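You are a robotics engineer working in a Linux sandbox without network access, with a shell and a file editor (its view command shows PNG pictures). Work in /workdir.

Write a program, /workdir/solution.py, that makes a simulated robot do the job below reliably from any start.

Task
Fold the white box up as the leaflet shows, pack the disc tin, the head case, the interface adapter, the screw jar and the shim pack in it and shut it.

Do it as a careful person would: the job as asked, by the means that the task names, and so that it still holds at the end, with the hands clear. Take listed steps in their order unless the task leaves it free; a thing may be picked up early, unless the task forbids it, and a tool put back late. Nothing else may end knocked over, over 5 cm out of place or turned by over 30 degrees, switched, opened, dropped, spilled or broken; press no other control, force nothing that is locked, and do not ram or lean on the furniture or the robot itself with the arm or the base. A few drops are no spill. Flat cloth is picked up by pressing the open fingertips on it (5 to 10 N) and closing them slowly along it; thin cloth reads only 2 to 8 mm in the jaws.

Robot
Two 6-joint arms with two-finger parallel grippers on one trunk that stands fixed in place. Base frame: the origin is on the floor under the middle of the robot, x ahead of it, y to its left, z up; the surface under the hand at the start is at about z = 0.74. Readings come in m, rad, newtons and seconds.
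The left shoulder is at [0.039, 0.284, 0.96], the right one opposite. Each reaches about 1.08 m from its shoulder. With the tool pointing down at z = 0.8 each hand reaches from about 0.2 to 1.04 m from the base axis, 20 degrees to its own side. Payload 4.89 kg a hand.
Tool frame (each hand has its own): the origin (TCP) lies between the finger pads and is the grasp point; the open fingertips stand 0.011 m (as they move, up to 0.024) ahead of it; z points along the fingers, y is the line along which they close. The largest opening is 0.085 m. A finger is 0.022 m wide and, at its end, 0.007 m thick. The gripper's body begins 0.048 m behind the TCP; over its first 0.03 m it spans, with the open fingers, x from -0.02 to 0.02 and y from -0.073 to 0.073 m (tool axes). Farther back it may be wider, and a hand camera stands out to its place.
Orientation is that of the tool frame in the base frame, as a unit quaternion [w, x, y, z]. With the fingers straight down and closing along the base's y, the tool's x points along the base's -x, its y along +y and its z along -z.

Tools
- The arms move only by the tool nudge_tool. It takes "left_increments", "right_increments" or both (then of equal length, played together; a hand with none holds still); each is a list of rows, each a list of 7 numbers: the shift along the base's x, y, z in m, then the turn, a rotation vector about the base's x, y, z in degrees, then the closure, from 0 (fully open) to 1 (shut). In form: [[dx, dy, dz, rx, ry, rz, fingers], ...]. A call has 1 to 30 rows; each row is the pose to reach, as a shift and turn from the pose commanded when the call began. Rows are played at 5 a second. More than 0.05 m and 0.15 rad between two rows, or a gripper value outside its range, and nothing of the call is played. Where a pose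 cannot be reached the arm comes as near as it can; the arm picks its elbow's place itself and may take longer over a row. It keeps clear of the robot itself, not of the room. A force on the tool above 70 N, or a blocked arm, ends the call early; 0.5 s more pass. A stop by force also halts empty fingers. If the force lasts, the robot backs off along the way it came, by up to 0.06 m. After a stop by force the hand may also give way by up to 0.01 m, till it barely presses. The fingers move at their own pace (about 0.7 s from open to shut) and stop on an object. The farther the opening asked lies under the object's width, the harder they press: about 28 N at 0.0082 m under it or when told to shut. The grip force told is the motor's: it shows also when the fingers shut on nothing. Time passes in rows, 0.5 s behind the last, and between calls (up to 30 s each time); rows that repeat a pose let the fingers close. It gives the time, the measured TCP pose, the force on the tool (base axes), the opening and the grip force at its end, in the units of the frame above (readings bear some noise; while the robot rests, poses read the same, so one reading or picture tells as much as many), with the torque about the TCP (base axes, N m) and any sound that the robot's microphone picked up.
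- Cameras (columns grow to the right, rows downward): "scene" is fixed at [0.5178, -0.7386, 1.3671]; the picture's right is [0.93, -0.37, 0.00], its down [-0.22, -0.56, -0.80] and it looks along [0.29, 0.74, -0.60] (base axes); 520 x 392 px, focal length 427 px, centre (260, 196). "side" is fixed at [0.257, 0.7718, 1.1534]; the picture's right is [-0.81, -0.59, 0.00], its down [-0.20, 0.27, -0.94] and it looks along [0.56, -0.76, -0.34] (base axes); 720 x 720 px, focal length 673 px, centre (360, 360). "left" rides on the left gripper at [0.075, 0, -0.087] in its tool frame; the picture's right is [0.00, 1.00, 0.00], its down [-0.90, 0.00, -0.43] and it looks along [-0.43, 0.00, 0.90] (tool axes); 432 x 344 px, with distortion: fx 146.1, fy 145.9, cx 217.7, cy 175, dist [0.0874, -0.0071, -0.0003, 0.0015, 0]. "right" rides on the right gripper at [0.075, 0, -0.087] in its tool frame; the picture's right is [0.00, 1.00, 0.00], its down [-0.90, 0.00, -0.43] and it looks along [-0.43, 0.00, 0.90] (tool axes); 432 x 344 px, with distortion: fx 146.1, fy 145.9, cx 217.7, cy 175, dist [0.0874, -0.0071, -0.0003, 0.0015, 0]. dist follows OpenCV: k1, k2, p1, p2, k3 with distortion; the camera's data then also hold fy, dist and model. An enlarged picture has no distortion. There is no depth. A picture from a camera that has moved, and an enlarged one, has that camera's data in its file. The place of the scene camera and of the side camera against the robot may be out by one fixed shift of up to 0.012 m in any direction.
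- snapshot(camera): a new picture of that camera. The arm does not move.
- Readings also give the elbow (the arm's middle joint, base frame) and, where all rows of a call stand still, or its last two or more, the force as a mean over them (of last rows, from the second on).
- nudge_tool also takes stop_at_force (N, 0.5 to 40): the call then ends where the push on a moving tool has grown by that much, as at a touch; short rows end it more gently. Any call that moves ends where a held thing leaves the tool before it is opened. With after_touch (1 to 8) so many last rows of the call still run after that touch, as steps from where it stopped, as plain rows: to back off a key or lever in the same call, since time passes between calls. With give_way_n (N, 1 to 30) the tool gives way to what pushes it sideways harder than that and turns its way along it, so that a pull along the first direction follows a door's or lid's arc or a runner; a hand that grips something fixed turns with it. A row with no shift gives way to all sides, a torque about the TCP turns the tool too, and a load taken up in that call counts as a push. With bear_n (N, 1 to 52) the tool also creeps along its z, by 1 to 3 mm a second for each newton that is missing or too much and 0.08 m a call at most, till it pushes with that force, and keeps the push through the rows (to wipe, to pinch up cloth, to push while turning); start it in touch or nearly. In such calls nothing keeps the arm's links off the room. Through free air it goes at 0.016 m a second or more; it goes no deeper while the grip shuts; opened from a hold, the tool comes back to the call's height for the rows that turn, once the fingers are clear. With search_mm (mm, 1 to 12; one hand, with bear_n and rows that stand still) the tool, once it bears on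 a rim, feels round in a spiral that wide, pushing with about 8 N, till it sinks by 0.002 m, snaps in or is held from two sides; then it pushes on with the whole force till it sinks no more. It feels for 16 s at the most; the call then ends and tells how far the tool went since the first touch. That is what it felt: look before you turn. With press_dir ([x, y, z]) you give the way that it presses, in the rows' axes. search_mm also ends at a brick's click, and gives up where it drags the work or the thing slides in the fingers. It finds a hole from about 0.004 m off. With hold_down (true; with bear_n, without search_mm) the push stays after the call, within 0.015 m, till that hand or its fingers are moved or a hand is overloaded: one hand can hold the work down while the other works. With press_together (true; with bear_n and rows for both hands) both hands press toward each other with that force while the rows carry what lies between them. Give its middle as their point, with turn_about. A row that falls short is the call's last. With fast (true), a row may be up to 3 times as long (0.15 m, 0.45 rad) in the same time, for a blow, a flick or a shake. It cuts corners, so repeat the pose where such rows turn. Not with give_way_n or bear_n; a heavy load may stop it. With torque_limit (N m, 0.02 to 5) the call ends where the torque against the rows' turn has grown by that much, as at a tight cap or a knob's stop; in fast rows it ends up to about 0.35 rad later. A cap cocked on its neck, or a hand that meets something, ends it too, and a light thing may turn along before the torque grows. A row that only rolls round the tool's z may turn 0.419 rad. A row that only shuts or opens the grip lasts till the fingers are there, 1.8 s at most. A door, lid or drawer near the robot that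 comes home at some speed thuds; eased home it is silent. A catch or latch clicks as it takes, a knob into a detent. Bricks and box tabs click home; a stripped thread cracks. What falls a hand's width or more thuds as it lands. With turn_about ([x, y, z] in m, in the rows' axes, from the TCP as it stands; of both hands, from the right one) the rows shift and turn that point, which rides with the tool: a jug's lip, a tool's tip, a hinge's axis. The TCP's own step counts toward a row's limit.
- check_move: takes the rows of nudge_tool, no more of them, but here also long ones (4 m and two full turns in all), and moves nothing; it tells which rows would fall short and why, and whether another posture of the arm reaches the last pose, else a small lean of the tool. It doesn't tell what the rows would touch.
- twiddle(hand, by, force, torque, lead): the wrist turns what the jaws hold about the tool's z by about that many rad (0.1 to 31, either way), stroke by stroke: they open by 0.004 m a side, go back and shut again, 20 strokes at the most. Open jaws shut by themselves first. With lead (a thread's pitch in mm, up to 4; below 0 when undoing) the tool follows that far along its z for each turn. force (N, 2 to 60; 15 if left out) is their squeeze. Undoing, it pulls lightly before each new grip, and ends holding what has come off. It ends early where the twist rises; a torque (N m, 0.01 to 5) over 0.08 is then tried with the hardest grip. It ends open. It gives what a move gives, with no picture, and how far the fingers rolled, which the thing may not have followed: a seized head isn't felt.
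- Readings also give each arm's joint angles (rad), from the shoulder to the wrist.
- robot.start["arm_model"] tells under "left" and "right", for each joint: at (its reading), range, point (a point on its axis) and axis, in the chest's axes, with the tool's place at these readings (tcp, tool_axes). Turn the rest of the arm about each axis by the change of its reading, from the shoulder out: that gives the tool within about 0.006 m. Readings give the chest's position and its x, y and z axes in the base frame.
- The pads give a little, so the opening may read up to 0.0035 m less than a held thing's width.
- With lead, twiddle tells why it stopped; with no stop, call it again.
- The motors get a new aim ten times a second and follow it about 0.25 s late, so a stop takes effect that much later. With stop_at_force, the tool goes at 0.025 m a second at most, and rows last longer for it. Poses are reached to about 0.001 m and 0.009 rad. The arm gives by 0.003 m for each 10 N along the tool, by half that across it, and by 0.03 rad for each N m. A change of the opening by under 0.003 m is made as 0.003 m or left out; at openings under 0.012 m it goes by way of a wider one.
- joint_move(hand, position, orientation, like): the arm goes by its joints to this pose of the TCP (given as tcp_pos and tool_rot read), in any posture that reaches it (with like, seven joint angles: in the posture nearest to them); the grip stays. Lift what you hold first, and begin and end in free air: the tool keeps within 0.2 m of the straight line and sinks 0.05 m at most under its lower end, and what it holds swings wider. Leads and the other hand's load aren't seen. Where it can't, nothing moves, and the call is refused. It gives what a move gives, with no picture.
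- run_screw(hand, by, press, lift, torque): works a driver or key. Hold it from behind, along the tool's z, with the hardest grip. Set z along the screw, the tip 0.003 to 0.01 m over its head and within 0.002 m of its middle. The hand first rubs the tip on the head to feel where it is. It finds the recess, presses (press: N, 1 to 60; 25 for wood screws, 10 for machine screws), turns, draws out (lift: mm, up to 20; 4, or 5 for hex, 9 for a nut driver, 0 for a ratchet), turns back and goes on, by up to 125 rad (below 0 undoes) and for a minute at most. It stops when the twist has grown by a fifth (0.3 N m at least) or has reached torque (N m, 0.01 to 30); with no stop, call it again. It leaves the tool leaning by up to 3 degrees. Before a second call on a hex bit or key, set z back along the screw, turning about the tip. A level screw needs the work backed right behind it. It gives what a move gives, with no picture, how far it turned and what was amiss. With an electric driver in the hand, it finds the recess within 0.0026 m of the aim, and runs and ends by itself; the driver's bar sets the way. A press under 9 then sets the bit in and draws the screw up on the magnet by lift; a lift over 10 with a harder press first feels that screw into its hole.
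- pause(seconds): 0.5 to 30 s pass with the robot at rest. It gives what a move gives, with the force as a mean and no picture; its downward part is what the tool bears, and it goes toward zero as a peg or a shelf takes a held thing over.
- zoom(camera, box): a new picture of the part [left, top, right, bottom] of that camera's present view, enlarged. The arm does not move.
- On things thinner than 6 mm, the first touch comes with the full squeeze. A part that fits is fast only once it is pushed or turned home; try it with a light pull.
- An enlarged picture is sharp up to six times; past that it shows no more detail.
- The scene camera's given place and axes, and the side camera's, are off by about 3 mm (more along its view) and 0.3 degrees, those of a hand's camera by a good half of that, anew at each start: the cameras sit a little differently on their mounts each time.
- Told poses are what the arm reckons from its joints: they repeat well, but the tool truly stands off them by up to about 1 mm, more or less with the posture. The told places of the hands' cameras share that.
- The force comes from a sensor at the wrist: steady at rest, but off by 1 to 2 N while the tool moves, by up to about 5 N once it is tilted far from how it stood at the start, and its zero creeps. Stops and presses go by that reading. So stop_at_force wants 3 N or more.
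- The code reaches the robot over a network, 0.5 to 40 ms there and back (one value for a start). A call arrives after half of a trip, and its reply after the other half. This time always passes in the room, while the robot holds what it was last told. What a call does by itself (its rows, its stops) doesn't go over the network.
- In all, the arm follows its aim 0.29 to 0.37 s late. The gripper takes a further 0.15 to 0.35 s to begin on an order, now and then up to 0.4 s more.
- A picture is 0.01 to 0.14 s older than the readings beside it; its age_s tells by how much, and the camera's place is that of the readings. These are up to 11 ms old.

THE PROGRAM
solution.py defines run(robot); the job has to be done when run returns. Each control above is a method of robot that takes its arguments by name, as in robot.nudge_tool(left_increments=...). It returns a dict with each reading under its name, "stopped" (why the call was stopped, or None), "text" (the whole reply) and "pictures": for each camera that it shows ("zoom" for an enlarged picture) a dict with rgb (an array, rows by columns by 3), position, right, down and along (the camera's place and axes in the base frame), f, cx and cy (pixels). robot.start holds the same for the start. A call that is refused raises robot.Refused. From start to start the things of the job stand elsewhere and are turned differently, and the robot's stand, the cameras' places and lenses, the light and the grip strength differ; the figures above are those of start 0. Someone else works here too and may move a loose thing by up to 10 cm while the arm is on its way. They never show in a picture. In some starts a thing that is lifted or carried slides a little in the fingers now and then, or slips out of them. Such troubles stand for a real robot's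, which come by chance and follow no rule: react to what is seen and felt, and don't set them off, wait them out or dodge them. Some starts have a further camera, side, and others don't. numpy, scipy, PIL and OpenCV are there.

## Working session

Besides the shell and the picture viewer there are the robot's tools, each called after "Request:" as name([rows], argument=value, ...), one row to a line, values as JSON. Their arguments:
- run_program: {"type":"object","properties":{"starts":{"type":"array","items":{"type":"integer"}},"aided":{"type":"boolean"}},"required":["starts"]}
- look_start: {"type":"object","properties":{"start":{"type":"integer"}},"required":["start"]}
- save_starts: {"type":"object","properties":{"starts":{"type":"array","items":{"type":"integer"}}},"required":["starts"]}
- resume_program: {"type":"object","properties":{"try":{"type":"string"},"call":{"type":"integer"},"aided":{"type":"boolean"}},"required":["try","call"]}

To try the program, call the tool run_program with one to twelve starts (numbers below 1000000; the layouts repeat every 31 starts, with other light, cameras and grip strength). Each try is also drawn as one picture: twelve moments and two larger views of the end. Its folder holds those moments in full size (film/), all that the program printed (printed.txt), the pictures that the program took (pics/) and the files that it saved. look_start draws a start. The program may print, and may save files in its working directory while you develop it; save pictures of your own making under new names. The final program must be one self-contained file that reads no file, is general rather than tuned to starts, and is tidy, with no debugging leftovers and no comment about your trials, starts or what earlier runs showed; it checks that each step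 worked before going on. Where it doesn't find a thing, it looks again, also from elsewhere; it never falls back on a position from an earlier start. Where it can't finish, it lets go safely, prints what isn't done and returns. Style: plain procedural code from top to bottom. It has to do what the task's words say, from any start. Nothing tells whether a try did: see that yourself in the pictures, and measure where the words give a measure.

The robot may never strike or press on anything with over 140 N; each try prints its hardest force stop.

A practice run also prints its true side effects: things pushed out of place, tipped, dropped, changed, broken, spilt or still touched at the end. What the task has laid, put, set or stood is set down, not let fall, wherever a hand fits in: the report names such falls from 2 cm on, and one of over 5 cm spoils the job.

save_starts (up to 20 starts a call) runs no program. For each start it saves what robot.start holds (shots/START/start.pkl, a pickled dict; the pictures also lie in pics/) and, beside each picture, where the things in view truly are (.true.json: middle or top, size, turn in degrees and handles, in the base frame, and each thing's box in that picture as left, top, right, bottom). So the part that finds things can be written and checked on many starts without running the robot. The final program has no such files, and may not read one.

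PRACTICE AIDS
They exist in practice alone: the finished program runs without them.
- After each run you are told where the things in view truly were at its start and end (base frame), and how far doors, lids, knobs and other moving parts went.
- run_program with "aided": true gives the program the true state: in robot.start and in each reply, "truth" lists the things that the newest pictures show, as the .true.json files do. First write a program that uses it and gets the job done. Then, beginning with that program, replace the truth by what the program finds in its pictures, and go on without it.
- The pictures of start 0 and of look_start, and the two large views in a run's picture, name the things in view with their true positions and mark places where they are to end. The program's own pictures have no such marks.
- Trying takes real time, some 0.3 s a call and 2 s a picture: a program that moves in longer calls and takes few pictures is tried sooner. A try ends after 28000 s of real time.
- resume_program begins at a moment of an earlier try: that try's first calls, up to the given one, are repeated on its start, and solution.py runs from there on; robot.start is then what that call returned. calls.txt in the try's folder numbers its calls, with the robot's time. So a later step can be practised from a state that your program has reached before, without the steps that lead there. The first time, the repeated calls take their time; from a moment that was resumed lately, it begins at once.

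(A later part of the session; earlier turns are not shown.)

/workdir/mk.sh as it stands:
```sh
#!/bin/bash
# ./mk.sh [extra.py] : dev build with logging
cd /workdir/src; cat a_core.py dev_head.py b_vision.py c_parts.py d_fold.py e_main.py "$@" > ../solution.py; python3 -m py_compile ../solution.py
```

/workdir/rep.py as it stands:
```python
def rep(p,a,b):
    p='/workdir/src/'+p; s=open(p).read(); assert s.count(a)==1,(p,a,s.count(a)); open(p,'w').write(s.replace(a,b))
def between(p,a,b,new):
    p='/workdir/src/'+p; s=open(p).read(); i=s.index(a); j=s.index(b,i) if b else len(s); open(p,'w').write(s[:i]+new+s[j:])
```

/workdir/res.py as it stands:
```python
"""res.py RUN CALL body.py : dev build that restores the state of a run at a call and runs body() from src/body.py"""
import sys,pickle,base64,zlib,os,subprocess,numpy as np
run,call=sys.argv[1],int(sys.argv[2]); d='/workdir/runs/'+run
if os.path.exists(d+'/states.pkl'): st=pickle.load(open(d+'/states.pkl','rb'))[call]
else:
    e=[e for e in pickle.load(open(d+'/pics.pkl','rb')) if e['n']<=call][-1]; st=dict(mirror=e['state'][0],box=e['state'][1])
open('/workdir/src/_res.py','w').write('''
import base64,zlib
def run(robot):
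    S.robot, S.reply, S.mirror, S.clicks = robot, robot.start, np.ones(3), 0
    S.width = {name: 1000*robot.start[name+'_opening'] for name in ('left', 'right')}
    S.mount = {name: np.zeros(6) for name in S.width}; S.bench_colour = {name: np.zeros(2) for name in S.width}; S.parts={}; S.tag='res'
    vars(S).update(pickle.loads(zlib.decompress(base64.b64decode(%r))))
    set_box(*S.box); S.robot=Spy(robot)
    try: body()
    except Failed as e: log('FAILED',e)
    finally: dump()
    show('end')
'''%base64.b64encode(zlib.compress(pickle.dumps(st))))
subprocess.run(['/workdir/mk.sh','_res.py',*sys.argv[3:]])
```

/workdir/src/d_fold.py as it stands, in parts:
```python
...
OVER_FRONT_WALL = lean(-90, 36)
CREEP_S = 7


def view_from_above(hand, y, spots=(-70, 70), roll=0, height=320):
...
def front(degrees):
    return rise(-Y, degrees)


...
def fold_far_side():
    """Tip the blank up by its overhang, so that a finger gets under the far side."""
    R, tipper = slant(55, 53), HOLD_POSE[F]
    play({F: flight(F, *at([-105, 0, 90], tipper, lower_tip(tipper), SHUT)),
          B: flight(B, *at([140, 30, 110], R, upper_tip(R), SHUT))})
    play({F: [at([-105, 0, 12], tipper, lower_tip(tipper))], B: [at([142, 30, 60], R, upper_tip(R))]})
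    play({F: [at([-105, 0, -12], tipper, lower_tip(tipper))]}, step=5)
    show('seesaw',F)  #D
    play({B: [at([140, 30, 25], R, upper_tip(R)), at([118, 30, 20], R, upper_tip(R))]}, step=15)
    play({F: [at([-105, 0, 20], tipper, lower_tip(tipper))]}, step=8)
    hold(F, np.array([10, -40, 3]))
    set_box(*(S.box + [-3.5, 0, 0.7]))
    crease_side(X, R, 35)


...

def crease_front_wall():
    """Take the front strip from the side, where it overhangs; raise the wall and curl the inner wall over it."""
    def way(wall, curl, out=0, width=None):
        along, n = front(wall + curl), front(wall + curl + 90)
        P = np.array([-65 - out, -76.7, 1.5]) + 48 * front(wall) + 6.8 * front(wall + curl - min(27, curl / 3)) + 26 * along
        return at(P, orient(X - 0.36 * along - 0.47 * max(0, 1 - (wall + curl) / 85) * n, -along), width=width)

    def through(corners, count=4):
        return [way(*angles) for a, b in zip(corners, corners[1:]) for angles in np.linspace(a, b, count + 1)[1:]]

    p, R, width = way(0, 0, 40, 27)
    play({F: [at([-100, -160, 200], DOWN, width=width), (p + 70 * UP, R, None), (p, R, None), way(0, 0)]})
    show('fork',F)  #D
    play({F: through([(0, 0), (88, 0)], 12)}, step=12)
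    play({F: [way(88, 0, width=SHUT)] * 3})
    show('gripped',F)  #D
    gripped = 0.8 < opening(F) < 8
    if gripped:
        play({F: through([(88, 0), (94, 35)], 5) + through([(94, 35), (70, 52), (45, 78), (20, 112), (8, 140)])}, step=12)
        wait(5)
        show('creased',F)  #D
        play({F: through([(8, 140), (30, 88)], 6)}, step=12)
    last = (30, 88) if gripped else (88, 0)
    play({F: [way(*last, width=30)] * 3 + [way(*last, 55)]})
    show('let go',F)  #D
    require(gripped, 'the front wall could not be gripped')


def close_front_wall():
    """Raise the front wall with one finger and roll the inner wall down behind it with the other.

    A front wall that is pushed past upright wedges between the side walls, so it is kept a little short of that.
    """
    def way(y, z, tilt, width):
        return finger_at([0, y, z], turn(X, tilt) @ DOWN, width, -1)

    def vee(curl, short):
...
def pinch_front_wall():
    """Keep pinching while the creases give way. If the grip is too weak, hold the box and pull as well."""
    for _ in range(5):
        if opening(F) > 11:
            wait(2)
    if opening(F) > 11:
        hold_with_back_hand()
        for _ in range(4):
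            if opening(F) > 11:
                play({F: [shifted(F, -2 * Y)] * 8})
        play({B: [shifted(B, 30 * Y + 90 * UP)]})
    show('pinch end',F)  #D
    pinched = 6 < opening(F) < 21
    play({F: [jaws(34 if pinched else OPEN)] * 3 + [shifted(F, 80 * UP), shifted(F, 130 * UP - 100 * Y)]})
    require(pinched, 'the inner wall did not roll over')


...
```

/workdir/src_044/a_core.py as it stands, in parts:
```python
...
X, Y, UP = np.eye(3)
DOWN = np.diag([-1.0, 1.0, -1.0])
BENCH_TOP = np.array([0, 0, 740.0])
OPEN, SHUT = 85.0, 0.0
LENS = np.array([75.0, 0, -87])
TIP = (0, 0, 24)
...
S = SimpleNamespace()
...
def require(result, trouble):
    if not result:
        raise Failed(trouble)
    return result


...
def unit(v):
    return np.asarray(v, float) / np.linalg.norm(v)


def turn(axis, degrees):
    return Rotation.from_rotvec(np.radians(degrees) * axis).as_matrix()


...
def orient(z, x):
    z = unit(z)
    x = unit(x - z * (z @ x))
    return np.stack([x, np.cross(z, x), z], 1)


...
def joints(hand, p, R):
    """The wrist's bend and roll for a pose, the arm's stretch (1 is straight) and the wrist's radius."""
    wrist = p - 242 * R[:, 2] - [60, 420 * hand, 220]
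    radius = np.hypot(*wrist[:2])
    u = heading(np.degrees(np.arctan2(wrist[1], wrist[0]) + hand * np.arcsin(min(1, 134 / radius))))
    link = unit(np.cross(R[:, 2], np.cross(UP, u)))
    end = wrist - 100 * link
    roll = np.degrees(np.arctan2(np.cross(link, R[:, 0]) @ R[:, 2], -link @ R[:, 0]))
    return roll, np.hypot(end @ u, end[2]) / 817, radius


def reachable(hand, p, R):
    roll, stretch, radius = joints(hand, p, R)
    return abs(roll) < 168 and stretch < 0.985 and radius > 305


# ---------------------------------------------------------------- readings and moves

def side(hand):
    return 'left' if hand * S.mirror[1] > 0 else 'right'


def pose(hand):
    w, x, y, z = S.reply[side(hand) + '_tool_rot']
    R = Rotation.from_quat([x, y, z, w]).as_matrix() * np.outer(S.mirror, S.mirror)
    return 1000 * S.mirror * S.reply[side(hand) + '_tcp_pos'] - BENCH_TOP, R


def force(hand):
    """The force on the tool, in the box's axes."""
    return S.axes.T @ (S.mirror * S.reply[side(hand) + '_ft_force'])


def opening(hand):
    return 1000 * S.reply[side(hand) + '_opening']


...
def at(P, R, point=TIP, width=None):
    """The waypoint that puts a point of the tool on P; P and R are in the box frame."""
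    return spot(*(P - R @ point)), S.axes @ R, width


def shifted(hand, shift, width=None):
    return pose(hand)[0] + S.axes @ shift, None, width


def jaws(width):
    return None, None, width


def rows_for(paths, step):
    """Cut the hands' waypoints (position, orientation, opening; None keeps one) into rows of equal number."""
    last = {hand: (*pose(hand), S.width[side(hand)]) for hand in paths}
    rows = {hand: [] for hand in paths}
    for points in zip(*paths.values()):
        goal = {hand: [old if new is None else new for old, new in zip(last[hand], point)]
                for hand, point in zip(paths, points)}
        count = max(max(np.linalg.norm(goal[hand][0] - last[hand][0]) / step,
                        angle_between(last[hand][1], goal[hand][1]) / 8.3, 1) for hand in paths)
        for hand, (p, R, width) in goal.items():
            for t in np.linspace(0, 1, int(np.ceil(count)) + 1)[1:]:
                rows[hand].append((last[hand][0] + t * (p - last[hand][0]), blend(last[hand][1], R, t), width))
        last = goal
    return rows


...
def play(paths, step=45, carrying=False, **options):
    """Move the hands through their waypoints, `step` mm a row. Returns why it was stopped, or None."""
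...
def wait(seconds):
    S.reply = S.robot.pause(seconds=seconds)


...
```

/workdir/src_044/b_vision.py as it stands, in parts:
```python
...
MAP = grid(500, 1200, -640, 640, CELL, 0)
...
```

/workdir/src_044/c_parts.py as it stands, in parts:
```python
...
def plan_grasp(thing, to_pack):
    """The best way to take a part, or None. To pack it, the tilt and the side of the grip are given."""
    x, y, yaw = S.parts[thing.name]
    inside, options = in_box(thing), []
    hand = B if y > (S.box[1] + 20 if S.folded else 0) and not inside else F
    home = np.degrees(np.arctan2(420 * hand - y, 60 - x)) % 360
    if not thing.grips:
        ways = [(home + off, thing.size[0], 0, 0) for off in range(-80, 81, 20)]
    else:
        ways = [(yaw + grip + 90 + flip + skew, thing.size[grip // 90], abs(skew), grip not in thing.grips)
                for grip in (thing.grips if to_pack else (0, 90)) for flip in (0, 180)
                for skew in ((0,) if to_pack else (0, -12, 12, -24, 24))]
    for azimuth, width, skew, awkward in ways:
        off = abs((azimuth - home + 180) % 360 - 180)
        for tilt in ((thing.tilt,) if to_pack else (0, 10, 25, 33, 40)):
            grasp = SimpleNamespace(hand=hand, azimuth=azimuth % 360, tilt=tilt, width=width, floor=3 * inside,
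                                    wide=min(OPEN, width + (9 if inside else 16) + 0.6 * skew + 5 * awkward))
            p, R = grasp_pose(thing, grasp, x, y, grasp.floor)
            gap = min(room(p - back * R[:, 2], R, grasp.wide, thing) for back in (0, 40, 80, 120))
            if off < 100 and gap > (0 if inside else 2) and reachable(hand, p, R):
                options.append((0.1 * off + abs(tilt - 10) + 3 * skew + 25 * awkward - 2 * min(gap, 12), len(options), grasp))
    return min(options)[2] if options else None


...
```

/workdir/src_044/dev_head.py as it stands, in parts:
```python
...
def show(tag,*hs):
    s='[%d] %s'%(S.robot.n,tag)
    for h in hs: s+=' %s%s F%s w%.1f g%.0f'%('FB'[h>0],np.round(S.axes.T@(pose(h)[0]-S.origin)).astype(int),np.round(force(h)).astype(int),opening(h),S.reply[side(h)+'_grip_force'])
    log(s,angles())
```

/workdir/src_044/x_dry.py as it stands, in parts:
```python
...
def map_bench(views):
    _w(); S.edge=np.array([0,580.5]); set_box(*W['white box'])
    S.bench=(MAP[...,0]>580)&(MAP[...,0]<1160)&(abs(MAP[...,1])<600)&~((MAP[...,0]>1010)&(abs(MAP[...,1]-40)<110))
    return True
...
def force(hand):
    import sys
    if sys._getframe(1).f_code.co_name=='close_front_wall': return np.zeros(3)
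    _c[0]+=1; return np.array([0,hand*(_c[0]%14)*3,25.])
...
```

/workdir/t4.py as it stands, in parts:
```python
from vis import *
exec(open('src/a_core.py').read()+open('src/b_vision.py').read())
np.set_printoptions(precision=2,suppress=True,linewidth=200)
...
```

View /workdir/m.png

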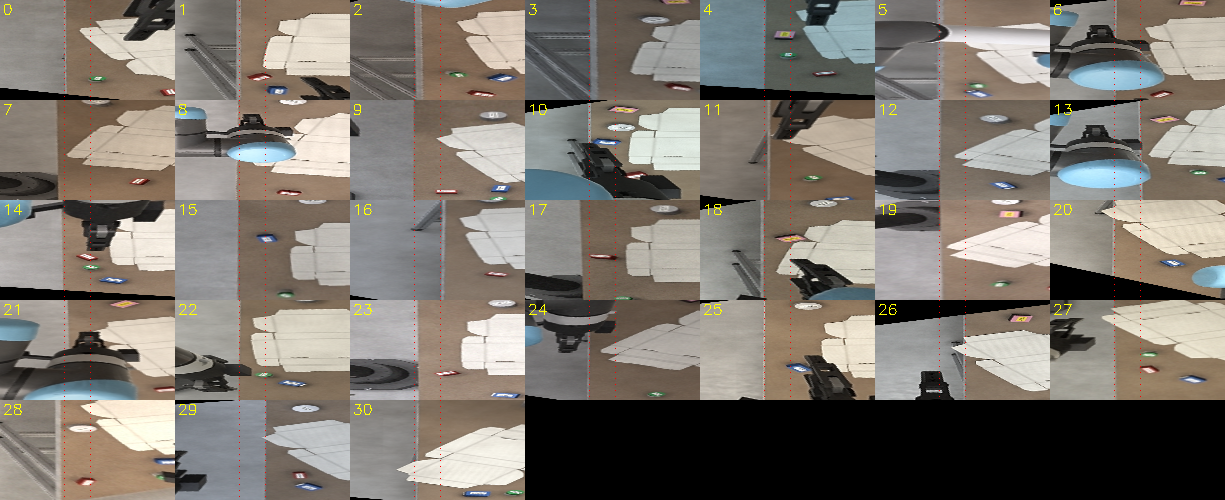

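```bash
cd /workdir && cat > /tmp/e.py <<'EOF'
from rep import *
rep('a_core.py','''    return abs(roll) < 168 and stretch < 0.985 and radius > 305
''','''    return abs(roll) < 168 and stretch < 0.985 and radius > 305


def within_reach(hand, p, R):
    """The pose, leaned about the fingertips toward the shoulder if the arm is too short for it."""
    tip = p + R @ TIP
    axis = unit(np.cross(R[:, 2], tip - [*SHOULDER[:1], SHOULDER[1] * hand, SHOULDER[2]]))
    for angle in np.arange(0, 30, 0.25):
        leaned = turn(axis, angle) @ R
        if joints(hand, tip - leaned @ TIP, leaned)[1] < 0.99:
            break
    return tip - leaned @ TIP, leaned
''')
rep('a_core.py','''[*SHOULDER[:1], SHOULDER[1] * hand, SHOULDER[2]]''','SHOULDER[hand]')
rep('a_core.py','[60, 420 * hand, 220]','SHOULDER[hand]')
rep('a_core.py','OPEN, SHUT = ','SHOULDER = {hand: np.array([60, 420 * hand, 220.0]) for hand in (F, B)}\nOPEN, SHUT = ')
rep('a_core.py','''                for hand, point in zip(paths, points)}
''','''                for hand, point in zip(paths, points)}
        goal = {hand: (*within_reach(hand, p, R), width) for hand, (p, R, width) in goal.items()}
''')
rep('c_parts.py','np.degrees(np.arctan2(420 * hand - y, 60 - x))','np.degrees(np.arctan2(SHOULDER[hand][1] - y, SHOULDER[hand][0] - x))')
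between('d_fold.py','def crease_front_wall','def close_front_wall','''def strip_way(wall, curl, out=0, width=None):
    """The jaws on the inner wall, from the overhanging side, with the front wall raised and the rest curled over."""
    along, n = front(wall + curl), front(wall + curl + 90)
    P = np.array([-65 - out, -76.7, 1.5]) + 48 * front(wall) + 6.8 * front(wall + curl - min(13, curl / 2)) + 26 * along
    return at(P, orient(X - 0.36 * along - 0.47 * max(0, 1 - (wall + curl) / 85) * n, -along), width=width)


def swing_strip(*corners, count=5):
    play({F: [strip_way(*angles) for a, b in zip(corners, corners[1:]) for angles in np.linspace(a, b, count + 1)[1:]]}, step=12)


def curl_strip():
    """Curl the held inner wall far over. Returns whether the crease at the front wall's top took the bend.

    Of the two creases there, the first to give takes it all; a push of the wall against its stop picks this one.
    """
    idle = force(F)[1]
    for push in PUSHES:
        wall = 88
        while wall < 100 and idle - force(F)[1] < push:
            wall += 1
            play({F: [strip_way(wall, 4)]})
            show('push wall %d'%wall,F)  #D
        swing_strip((wall, 4), (wall + 0.5, 35))
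        show('curl',F)  #D
        swing_strip((wall + 0.5, 35), (70, 52), (45, 78), (20, 112), (8, 140), count=4)
        show('creased %.1f'%((pose(F)[0] - strip_way(8, 140)[0]) @ S.axes[:, 1]),F)  #D
        if (pose(F)[0] - strip_way(8, 140)[0]) @ S.axes[:, 1] > -3.5:
            return True
        swing_strip((8, 140), (45, 78), (88, 4), count=8)
    return False


def crease_front_wall():
    """Take the front strip where it overhangs, raise the wall and curl the inner wall over it."""
    p, R, width = strip_way(0, 0, 40, 27)
    play({F: [at([-100, -160, 200], DOWN, width=width), (p + 70 * UP, R, None), (p, R, None), strip_way(0, 0)]})
    show('fork',F)  #D
    swing_strip((0, 0), (88, 0), count=12)
    play({F: [strip_way(88, 0, width=SHUT)] * 3})
    show('gripped',F)  #D
    creased = 0.8 < opening(F) < 8 and curl_strip()
    if creased:
        wait(5)
        swing_strip((8, 140), (30, 88), count=6)
    last = (30, 88) if creased else (88, 4)
    play({F: [strip_way(*last, width=30)] * 3 + [strip_way(*last, 55)]})
    show('let go',F)  #D
    require(creased, 'the front wall could not be creased')


''')
rep('d_fold.py','CREEP_S = 7\n','CREEP_S = 7\nPUSHES = 7, 16, 20\n')
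rep('d_fold.py','''    play({F: [jaws(34 if pinched else OPEN)] * 3 + [shifted(F, 80 * UP), shifted(F, 130 * UP - 100 * Y)]})
''','''    play({F: [jaws(34 if pinched else OPEN)] * 3 + [shifted(F, 22 * Y + 10 * UP, OPEN)] * 3
          + [shifted(F, 22 * Y + 90 * UP), shifted(F, 130 * UP - 100 * Y)]})
''')
rep('d_fold.py','at([140, 30, 110], R','at([138, 30, 110], R')
rep('d_fold.py','at([142, 30, 60], R','at([138, 30, 60], R')
rep('d_fold.py','at([140, 30, 25], R','at([136, 30, 25], R')
rep('x_dry.py',"S.edge=np.array([0,580.5])","S.edge=np.array([0,float(__import__('os').environ.get('EDGE',580.5))])")
rep('x_dry.py',"=='close_front_wall': return np.zeros(3)","in('close_front_wall',): return np.zeros(3)")
rep('x_dry.py',"(MAP[...,0]>580)","(MAP[...,0]>S.edge[1])")
EOF
python3 /tmp/e.py; sed -n 47,89p dry.py; cat > src/x1.py <<'EOF'
def body():
    S.hide=('back','ear','side')
    crease_front_wall(); close_front_wall(); pinch_front_wall()
EOF
python3 res.py 045_start42 215 x1.py
```

```text
    def __init__(s,start,edge=0.579):
        s.start=start; s.edge=edge; s.n=0; s.t=0; s.verbose=True; s.bad=0
        s.P={h:(np.array(start[h+'_tcp_pos']),qR(start[h+'_tool_rot'])) for h in('left','right')}
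        s.op={h:start[h+'_opening']*1000 for h in s.P}; s.q6={h:arm(h,*s.P[h])[0][5] for h in s.P}
    def reply(s):
        r=dict(stopped=None,text='',time_s=s.t,truth=s.start.get('truth',[]),pictures={})
        for h,(p,R) in s.P.items():
            q=arm(h,p,R)[0]; q[5]=s.q6[h]
            r.update({h+'_tcp_pos':list(p),h+'_tool_rot':Rq(R),h+'_ft_force':[0,0,0],h+'_moment':[0,0,0],h+'_opening':s.op[h]/1000,h+'_grip_force':0,h+'_joint angles':[q[0],q[1],0,*q[2:]]})
        return r
    def check(s,worst):
        pts={};caps={}
        for h,(p,R) in s.P.items():
            q,st,caps[h]=arm(h,p,R); q[5]+=2*np.pi*round((s.q6[h]-q[5])/(2*np.pi)); s.q6[h]=q[5]
            if q[3]<-1.5: q[3]+=2*np.pi
            pts[h]=p+gripper(s.op[h])@R.T/1000
            def w(k,v): worst[k]=min(worst.get(k,9e9),v)
            w(h[0]+' reach',(1-st)*817); w(h[0]+' q5',np.degrees(min(q[4],np.pi-q[4]))-15)
            m=np.minimum(q-RANGE[:,0],RANGE[:,1]-q); m[2]=9; w(h[0]+' joint%d'%(np.argmin(m)+1),np.degrees(m.min()))
            W=p-0.242*R[:,2]; w(h[0]+' body',1000*(np.hypot(W[0]-0.06,W[1]-(0.42 if h=='left' else -0.42))-0.29))
            Q=pts[h]; dx=np.maximum(s.edge-Q[:,0],0); dz=Q[:,2]-0.74
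            w(h[0]+' table',1000*np.where(dx>0,np.hypot(dx,np.maximum(dz,0)),dz).min()+8)
            for a,b,r in caps[h]:
                for c in(a,b): w(h[0]+' armtable',1000*(np.hypot(max(s.edge-c[0],0),max(c[2]-0.74,0))-r))
        w('hands',1000*cKDTree(pts['left']).query(pts['right'][::3])[0].min())
        for h,k in(('left','right'),('right','left')):
            for a,b,r in caps[h]:
                w('arm-hand',1000*(segd(pts[k][::5],a,b).min()-r))
                for c,d,r2 in caps[k]: w('arms',1000*(segd(np.linspace(c,d,8),a,b).min()-r-r2)-20); worst.setdefault('_',99)
    def nudge_tool(s,left_increments=None,right_increments=None,**kw):
        s.n+=1; inc={'left':left_increments,'right':right_increments}; P0=dict(s.P); worst={}
        N=len(left_increments or right_increments); assert N<=30
        for i in range(N):
            for h,rows in inc.items():
                if rows:
                    r=rows[i]; p,R=P0[h][0]+r[:3],Rot.from_rotvec(np.radians(r[3:6])).as_matrix()@P0[h][1]
                    assert np.linalg.norm(p-s.P[h][0])<=0.0501 and Rot.from_matrix(R@s.P[h][1].T).magnitude()<=(0.419 if np.linalg.norm(p-s.P[h][0])<1e-6 and R[:,2]@s.P[h][1][:,2]>0.99999 else 0.15),(s.n,i)
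                    s.P[h]=(p,R); s.op[h]=85*(1-r[6])
            s.check(worst)
        s.t+=N*0.2+0.5
        bad={k:round(v) for k,v in worst.items() if v<(5 if ' table' in k else 10) and not(k=='hands' and 'lock_tabs' in getattr(s,'where',''))}
        if bad: s.bad+=1; print('call',s.n,getattr(s,'where',''),'rows',N,bad)
        return s.reply()
```

Request:
resume_program(try="045_start42", call=215, aided=true)

```text
start 42: the program ran to its end; ended at 377 s after 53 calls; force stops 1, the hardest at 85 N; side effects: kit box is still touched; kit box inner is still touched; picture: runs/046_start42/film.png
truly, at the start (base frame, m): white box middle [0.815, -0.089, 0.741], turned 33.0 degrees; disc tin middle [0.828, 0.233, 0.748], turned -26.0 degrees; white box inside top [0.815, -0.088, 0.743], turned 33.0 degrees; head case middle [0.946, 0.068, 0.749], turned -62.0 degrees; interface adapter middle [0.715, -0.453, 0.748], turned 18.0 degrees; screw jar middle [0.659, -0.293, 0.75], turned 123.0 degrees; shim pack middle [0.87, -0.423, 0.748], turned -16.0 degrees; white box left lid wing middle [0.623, 0.024, 0.741], turned to 0.0 degrees (shut 90.0, open 0.0); white box lid flap middle [0.66, 0.152, 0.741], turned to 0.0 degrees (shut 90.0, open 0.0); white box lid middle [0.709, 0.076, 0.741], turned to 0.0 degrees (shut 90.0, open 0.0); white box left front ear middle [0.778, -0.235, 0.741], turned to -0.0 degrees (shut 90.0, open 0.0); white box left back ear middle [0.668, -0.065, 0.741], turned to 0.0 degrees (shut 90.0, open 0.0); white box back wall middle [0.761, -0.004, 0.741], turned to -0.0 degrees (shut 90.0, open 0.0); white box left side middle [0.722, -0.149, 0.741], turned to 0.0 degrees (shut 90.0, open 0.0);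 white box right lid wing middle [0.792, 0.133, 0.741], turned to 0.0 degrees (shut 90.0, open 0.0); white box inner wall middle [0.9, -0.219, 0.741], turned to 0.0 degrees (shut 90.0, open 0.0)
truly, at the end (base frame, m): white box middle [0.638, 0.021, 0.741], turned 1.0 degrees; disc tin middle [0.761, 0.387, 0.748], turned -9.0 degrees; white box inside top [0.638, 0.023, 0.743], turned 1.0 degrees; head case middle [0.847, 0.344, 0.749], turned -90.0 degrees; interface adapter middle [0.715, -0.453, 0.748], turned 18.0 degrees; screw jar middle [0.659, -0.293, 0.75], turned 123.0 degrees; shim pack middle [0.87, -0.423, 0.748], turned -16.0 degrees; white box wall top middle [0.64, -0.085, 0.78], turned to 79.2 degrees (shut 90.0, open 0.0); white box inner wall middle [0.64, -0.061, 0.791], turned to 32.6 degrees (shut 90.0, open 0.0); white box front wall middle [0.64, -0.071, 0.76], turned to 48.5 degrees (shut 90.0, open 0.0); white box right back ear middle [0.699, 0.094, 0.768], turned to 92.7 degrees (shut 90.0, open 0.0); white box left front ear middle [0.58, -0.055, 0.768], turned to 86.2 degrees (shut 90.0, open 0.0); white box right front ear middle [0.699, -0.053, 0.768], turned to 86.8 degrees (shut 90.0, open 0.0); white box right side middle [0.727, 0.023, 0.766], turned to 84.6 degrees (shut 90.0, open 0.0); white box back wall middle [0.637, 0.122, 0.741], turned to 0.0 degrees (shut 90.0, open 0.0); white box left back ear middle [0.575, 0.09, 0.768], turned to 96.4 degrees (shut 90.0, open 0.0)
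truly, parts that move: white box left lid wing turns from 90 (shut) to 0 (open) degrees: 0 at the start, 0 to 0.1 on the way, 0.1 at the end; white box lid flap turns from 90 (shut) to 0 (open) degrees: 0 at the start, -0.1 to 0.2 on the way, 0.1 at the end; white box lid turns from 90 (shut) to 0 (open) degrees: 0 at the start, -0.1 to 1.1 on the way, -0.1 at the end; white box left front ear turns from 90 (shut) to 0 (open) degrees: -0 at the start, -3.3 to 146.9 on the way, 86.2 at the end; white box left back ear turns from 90 (shut) to 0 (open) degrees: 0 at the start, -3.3 to 165.8 on the way, 96.4 at the end; white box back wall turns from 90 (shut) to 0 (open) degrees: -0 at the start, -0.9 to 1.4 on the way, 0 at the end; white box left side turns from 90 (shut) to 0 (open) degrees: 0 at the start, -0.1 to 136.1 on the way, 75.5 at the end; white box right lid wing turns from 90 (shut) to 0 (open) degrees: 0 at the start, 0 to 0 on the way, -0 at the end
```

```bash
cd /workdir && cat $(ls -d runs/046*)/log.txt | cut -c1-150; cat > src/x1.py <<'EOF'
def body():
    global PUSHES
    PUSHES=-99,16,20
    S.hide=('back','ear','side')
    crease_front_wall(); close_front_wall(); pinch_front_wall()
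EOF
python3 res.py 045_start50 199 x1.py
```

```text
[1] fork F[ -86 -165   11] F[-3  0  1] w26.7 g0 [638   1   1] t0 
[3] gripped F[-87 -80  91] F[-2 -3  3] w2.7 g21 [638   1   1] t0 FrWa 88
[4] push wall 89 F[-88 -76  91] F[ 0 -3  5] w2.7 g21 [638   1   1] t0 FrWa 90,WaTo 2
[5] push wall 90 F[-88 -74  90] F[-3 -3  4] w2.7 g21 [638   1   1] t0 FrWa 90,WaTo 2
[6] push wall 91 F[-88 -72  90] F[-1 -3  4] w3.2 g21 [638   1   1] t0 FrWa 91,WaTo 3
[7] push wall 92 F[-88 -71  91] F[-4 -5  3] w3.2 g21 [638   1   1] t0 FrWa 92,WaTo 3
[8] push wall 93 F[-88 -70  90] F[-2 -5  5] w3.2 g21 [638   1   1] t0 FrWa 93,WaTo 3
[9] push wall 94 F[-88 -68  90] F[-3 -5  6] w3.2 g21 [638   1   1] t0 FrWa 94,WaTo 4
[10] push wall 95 F[-88 -66  90] F[-3 -6  6] w3.2 g21 [638   1   1] t0 FrWa 95,WaTo 4
[11] push wall 96 F[-88 -65  89] F[-5 -7  4] w3.2 g22 [638   1   1] t0 FrWa 95,WaTo 4
[12] push wall 97 F[-88 -63  90] F[-5 -7  5] w3.2 g21 [638   1   1] t0 FrWa 97,WaTo 4
[13] push wall 98 F[-88 -61  89] F[-5 -6  8] w3.2 g21 [638   1   1] t0 FrWa 98,WaTo 4
[14] push wall 99 F[-88 -60  89] F[-5 -6  9] w3.2 g21 [638   1   1] t0 FrWa 98,WaTo 4
[15] push wall 100 F[-88 -59  89] F[-5 -6  8] w3.2 g22 [638   1   1] t0 FrWa 100,WaTo 4
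[16] curl F[-88 -38  78] F[-6 -2  7] w2.7 g22 [638   1   1] t0 FrWa 103,InWa 13,WaTo 20
[17] creased -3.8 F[-89 -94  47] F[ -8 -17  61] w3.2 g21 [638   1   1] t1 FrWa 23,InWa 54,WaTo 66
  # 18 ['stopped in row 2 (right hand): the force on the tool passed its limit at 85 N (the readings are from after the stop); the commanded pose is n
[19] push wall 89 F[-86 -76  89] F[-4 -3  0] w3.2 g21 [641  19   0] t1 FrWa 64,InWa 9,WaTo 22
[20] push wall 90 F[-88 -74  90] F[-2 -2  0] w3.2 g22 [641  20   0] t1 FrWa 65,InWa 8,WaTo 20
[21] push wall 91 F[-88 -73  91] F[-1 -2  0] w3.2 g21 [640  20  -1] t1 FrWa 65,InWa 8,WaTo 20
[22] push wall 92 F[-88 -71  91] F[-1 -2  0] w3.2 g21 [640  20  -1] t1 FrWa 66,InWa 9,WaTo 21
[23] push wall 93 F[-88 -69  90] F[-3 -3  0] w3.2 g21 [640  20  -1] t1 FrWa 68,InWa 8,WaTo 21
[24] push wall 94 F[-88 -68  90] F[-3 -3  0] w3.2 g21 [640  20  -1] t1 FrWa 69,InWa 8,WaTo 20
[25] push wall 95 F[-87 -66  89] F[-3 -3  0] w3.2 g21 [640  20   0] t1 FrWa 70,InWa 8,WaTo 21
[26] push wall 96 F[-88 -65  90] F[-3 -4  0] w3.2 g21 [640  20   0] t1 FrWa 71,InWa 8,WaTo 21
[27] push wall 97 F[-87 -63  90] F[-4 -3  0] w3.2 g21 [640  20   0] t0 FrWa 72,InWa 8,WaTo 21
[28] push wall 98 F[-88 -61  89] F[-3 -3  0] w3.2 g21 [640  20  -1] t0 FrWa 73,InWa 8,WaTo 21
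[29] push wall 99 F[-88 -61  89] F[-3 -3  0] w3.2 g21 [640  20  -1] t0 FrWa 74,InWa 8,WaTo 22
[30] push wall 100 F[-87 -58  88] F[-4 -3  0] w3.2 g21 [641  21   0] t0 FrWa 75,InWa 8,WaTo 22
[31] curl F[-87 -40  78] F[-2 -3  0] w3.2 g21 [641  21   0] t0 FrWa 76,InWa 18,WaTo 42
[32] creased -0.0 F[-88 -90  32] F[-2 -2  3] w2.7 g21 [638   5   1] t0 FrWa 6,InWa 42,WaTo 100
[35] let go F[-143 -101   63] F[-3 -2  0] w30.0 g0 [638   5   1] t0 FrWa 29,InWa 24,WaTo 62
[38] nested F[  1 -82  65] F[-2  0  6] w42.1 g2 [639  17   1] t0 FrWa 64,InWa 26,WaTo 61
[39] close 80 F[  1 -75  66] F[ 1  0 12] w40.5 g4 [639  17   1] t0 FrWa 67,InWa 33,WaTo 66
[40] close 100 F[  0 -72  63] F[-3 -1 24] w36.7 g7 [639  17   1] t0 FrWa 64,InWa 38,WaTo 78
[42] nested F[  0 -83  65] F[-1 -1  3] w44.0 g0 [639  19   1] t0 FrWa 59,InWa 27,WaTo 65
[43] close 80 F[  1 -75  64] F[-2 -2  8] w38.3 g5 [639  19   1] t0 FrWa 62,InWa 34,WaTo 73
[44] close 100 F[  0 -72  63] F[-2  0 21] w37.5 g5 [639  19   1] t0 FrWa 62,InWa 40,WaTo 76
[46] nested F[  1 -83  65] F[-3 -1  3] w44.3 g0 [639  19   1] t0 FrWa 56,InWa 27,WaTo 68
[47] close 80 F[  0 -76  64] F[-3 -1 10] w42.4 g3 [638  20   1] t0 FrWa 60,InWa 32,WaTo 72
[48] close 100 F[  0 -72  64] F[-7  0 23] w39.2 g6 [638  20   1] t0 FrWa 59,InWa 39,WaTo 78
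[50] nested F[  0 -83  65] F[-2  0  3] w44.0 g0 [638  21   1] t0 FrWa 53,InWa 28,WaTo 68
[51] close 80 F[  1 -76  65] F[-2  0  8] w42.1 g2 [638  21   1] t0 FrWa 55,InWa 33,WaTo 76
[52] close 100 F[  0 -73  64] F[-2  0 21] w41.3 g9 [638  21   1] t0 FrWa 55,InWa 43,WaTo 75
FAILED the inner wall jammed
[53] end [638  21   1] t0 FrWa 48,InWa 33,WaTo 79
```

Request:
resume_program(try="045_start50", call=199, aided=true)

```text
start 50: the program ran to its end; ended at 366 s after 32 calls; force stops 0; side effects: none; picture: runs/047_start50/film.png
truly, at the start (base frame, m): white box middle [0.773, 0.017, 0.741], turned -38.0 degrees; disc tin middle [0.72, 0.355, 0.748], turned -46.0 degrees; white box inside top [0.774, 0.018, 0.743], turned -38.0 degrees; head case middle [0.728, 0.254, 0.749], turned -94.0 degrees; interface adapter middle [0.982, -0.092, 0.748], turned 157.0 degrees; screw jar middle [0.707, -0.29, 0.75], turned 79.0 degrees; shim pack middle [0.818, -0.325, 0.748], turned -172.0 degrees; white box left back ear middle [0.746, 0.164, 0.741], turned to 0.0 degrees (shut 90.0, open 0.0); white box left lid wing middle [0.814, 0.236, 0.741], turned to 0.0 degrees (shut 90.0, open 0.0); white box left side middle [0.685, 0.084, 0.741], turned to 0.0 degrees (shut 90.0, open 0.0); white box inner wall middle [0.678, -0.106, 0.741], turned to 0.0 degrees (shut 90.0, open 0.0); white box wall top middle [0.695, -0.085, 0.741], turned to -0.0 degrees (shut 90.0, open 0.0); white box front wall middle [0.711, -0.063, 0.741], turned to -0.0 degrees (shut 90.0, open 0.0); white box left front ear middle [0.623, 0.003, 0.741], turned to -0.0 degrees (shut 90.0, open 0.0); white box right front ear middle [0.798, -0.132, 0.741], turned to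 -0.0 degrees (shut 90.0, open 0.0); white box back wall middle [0.834, 0.097, 0.741], turned to -0.0 degrees (shut 90.0, open 0.0)
truly, at the end (base frame, m): white box middle [0.641, -0.003, 0.741], turned 1.0 degrees; disc tin middle [0.802, 0.4, 0.748], turned -40.0 degrees; white box inside top [0.641, -0.001, 0.743], turned 1.0 degrees; head case middle [0.712, 0.436, 0.749], turned -90.0 degrees; interface adapter middle [0.738, -0.378, 0.748], turned 180.0 degrees; screw jar middle [0.707, -0.29, 0.75], turned 79.0 degrees; shim pack middle [0.818, -0.325, 0.748], turned -172.0 degrees; white box right back ear middle [0.7, 0.068, 0.766], turned to 94.8 degrees (shut 90.0, open 0.0); white box back wall middle [0.64, 0.098, 0.742], turned to -0.0 degrees (shut 90.0, open 0.0); white box left back ear middle [0.58, 0.067, 0.766], turned to 96.1 degrees (shut 90.0, open 0.0); white box right side middle [0.728, -0.002, 0.766], turned to 89.1 degrees (shut 90.0, open 0.0); white box wall top middle [0.641, -0.077, 0.79], turned to 82.4 degrees (shut 90.0, open 0.0); white box left side middle [0.554, -0.004, 0.766], turned to 89.0 degrees (shut 90.0, open 0.0); white box lid middle [0.639, 0.193, 0.741], turned to -0.0 degrees (shut 90.0, open 0.0); white box front wall middle [0.641, -0.08, 0.766], turned to 89.4 degrees (shut 90.0, open 0.0); white box inner wall middle [0.641, -0.073, 0.767], turned to 96.7 degrees (shut 90.0, open 0.0)
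truly, parts that move: white box left back ear turns from 90 (shut) to 0 (open) degrees: 0 at the start, -4.8 to 165 on the way, 96.1 at the end; white box left lid wing turns from 90 (shut) to 0 (open) degrees: 0 at the start, 0 to 0.1 on the way, 0.1 at the end; white box left side turns from 90 (shut) to 0 (open) degrees: 0 at the start, -0.1 to 136.8 on the way, 89 at the end; white box inner wall turns from 90 (shut) to 0 (open) degrees: 0 at the start, -0.4 to 108.9 on the way, 96.7 at the end; white box wall top turns from 90 (shut) to 0 (open) degrees: -0 at the start, -0 to 128.9 on the way, 82.4 at the end; white box front wall turns from 90 (shut) to 0 (open) degrees: -0 at the start, -0 to 90 on the way, 89.4 at the end; white box left front ear turns from 90 (shut) to 0 (open) degrees: -0 at the start, -4.8 to 146 on the way, 89.6 at the end; white box right front ear turns from 90 (shut) to 0 (open) degrees: -0 at the start, -6.7 to 147.3 on the way, 89.6 at the end
```

```bash
cd /workdir && cat $(ls -d runs/047*)/log.txt | cut -c1-150
```

```text
[1] fork F[ -86 -165   11] F[ 1 -2  2] w26.9 g0 [640   0   0] t0 
[3] gripped F[-88 -80  91] F[ 1 -4  3] w3.2 g19 [640   0   0] t0 FrWa 87
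[4] curl F[-88 -56  85] F[ 0 -1  6] w3.2 g19 [640   0   0] t0 FrWa 90,InWa 16,WaTo 17
[5] creased 0.3 F[-88 -90  30] F[-1 -2  4] w3.2 g19 [640   0   0] t0 FrWa 6,InWa 14,WaTo 127
[8] let go F[-142 -101   63] F[ 1 -1  0] w30.1 g0 [640   0   0] t0 FrWa 28,InWa 5,WaTo 84
[11] nested F[  0 -82  64] F[ 1 -4  3] w41.9 g1 [640   0   0] t0 FrWa 87,InWa 4,WaTo 61
[12] close 80 F[  0 -75  62] F[ 3 -1  3] w38.7 g0 [640   0   0] t0 FrWa 90,InWa 6,WaTo 77
[13] close 100 F[  0 -71  59] F[ 0 -2  6] w33.9 g1 [640   0   0] t0 FrWa 89,InWa 9,WaTo 95
[14] close 120 F[  0 -68  59] F[-4 -1 16] w32.0 g3 [640   0   0] t0 FrWa 89,InWa 26,WaTo 90
[16] nested F[  1 -82  66] F[ 2 -3  0] w42.9 g1 [640   0   0] t0 FrWa 84,InWa 10,WaTo 67
[17] close 80 F[  0 -75  63] F[ 3 -1  3] w40.3 g1 [640   0   0] t0 FrWa 87,InWa 13,WaTo 73
[18] close 100 F[  0 -72  57] F[ 1 -1  3] w36.5 g1 [640   0   0] t0 FrWa 87,InWa 14,WaTo 95
[19] close 120 F[  0 -68  55] F[0 0 5] w32.6 g1 [640   0   0] t0 FrWa 88,InWa 24,WaTo 98
[20] close 129 F[  0 -66  50] F[ 0 -1  6] w33.3 g6 [640   0   0] t0 FrWa 88,InWa 31,WaTo 98
  # 21 ['stopped in row 3 (right hand): the held thing left the tool; the commanded pose is now the measured one']
[22] close 140 F[  0 -63  43] F[-2 -4  2] w32.3 g4 [640   0   0] t0 FrWa 88,InWa 42,WaTo 98
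[23] low F[ -1 -62  31] F[ 1 -6  7] w32.6 g5 B[20 45 28] F[-3  2 25] w0.0 g14 [640   0   0] t0 FrWa 89,InWa 51,WaTo 98
[29] pinched F[  0 -75  32] F[-1  0  0] w19.2 g18 [641  -7   1] t2 FrWa 89,InWa 89,WaTo 79
[31] pinch end F[  0 -75  33] F[0 0 0] w10.2 g22 [641  -3   1] t2 FrWa 90,InWa 109,WaTo 70
  # 32 ['heard: click, click']
[32] end [641  -3   1] t0 FrWa 89,InWa 97,WaTo 82
```

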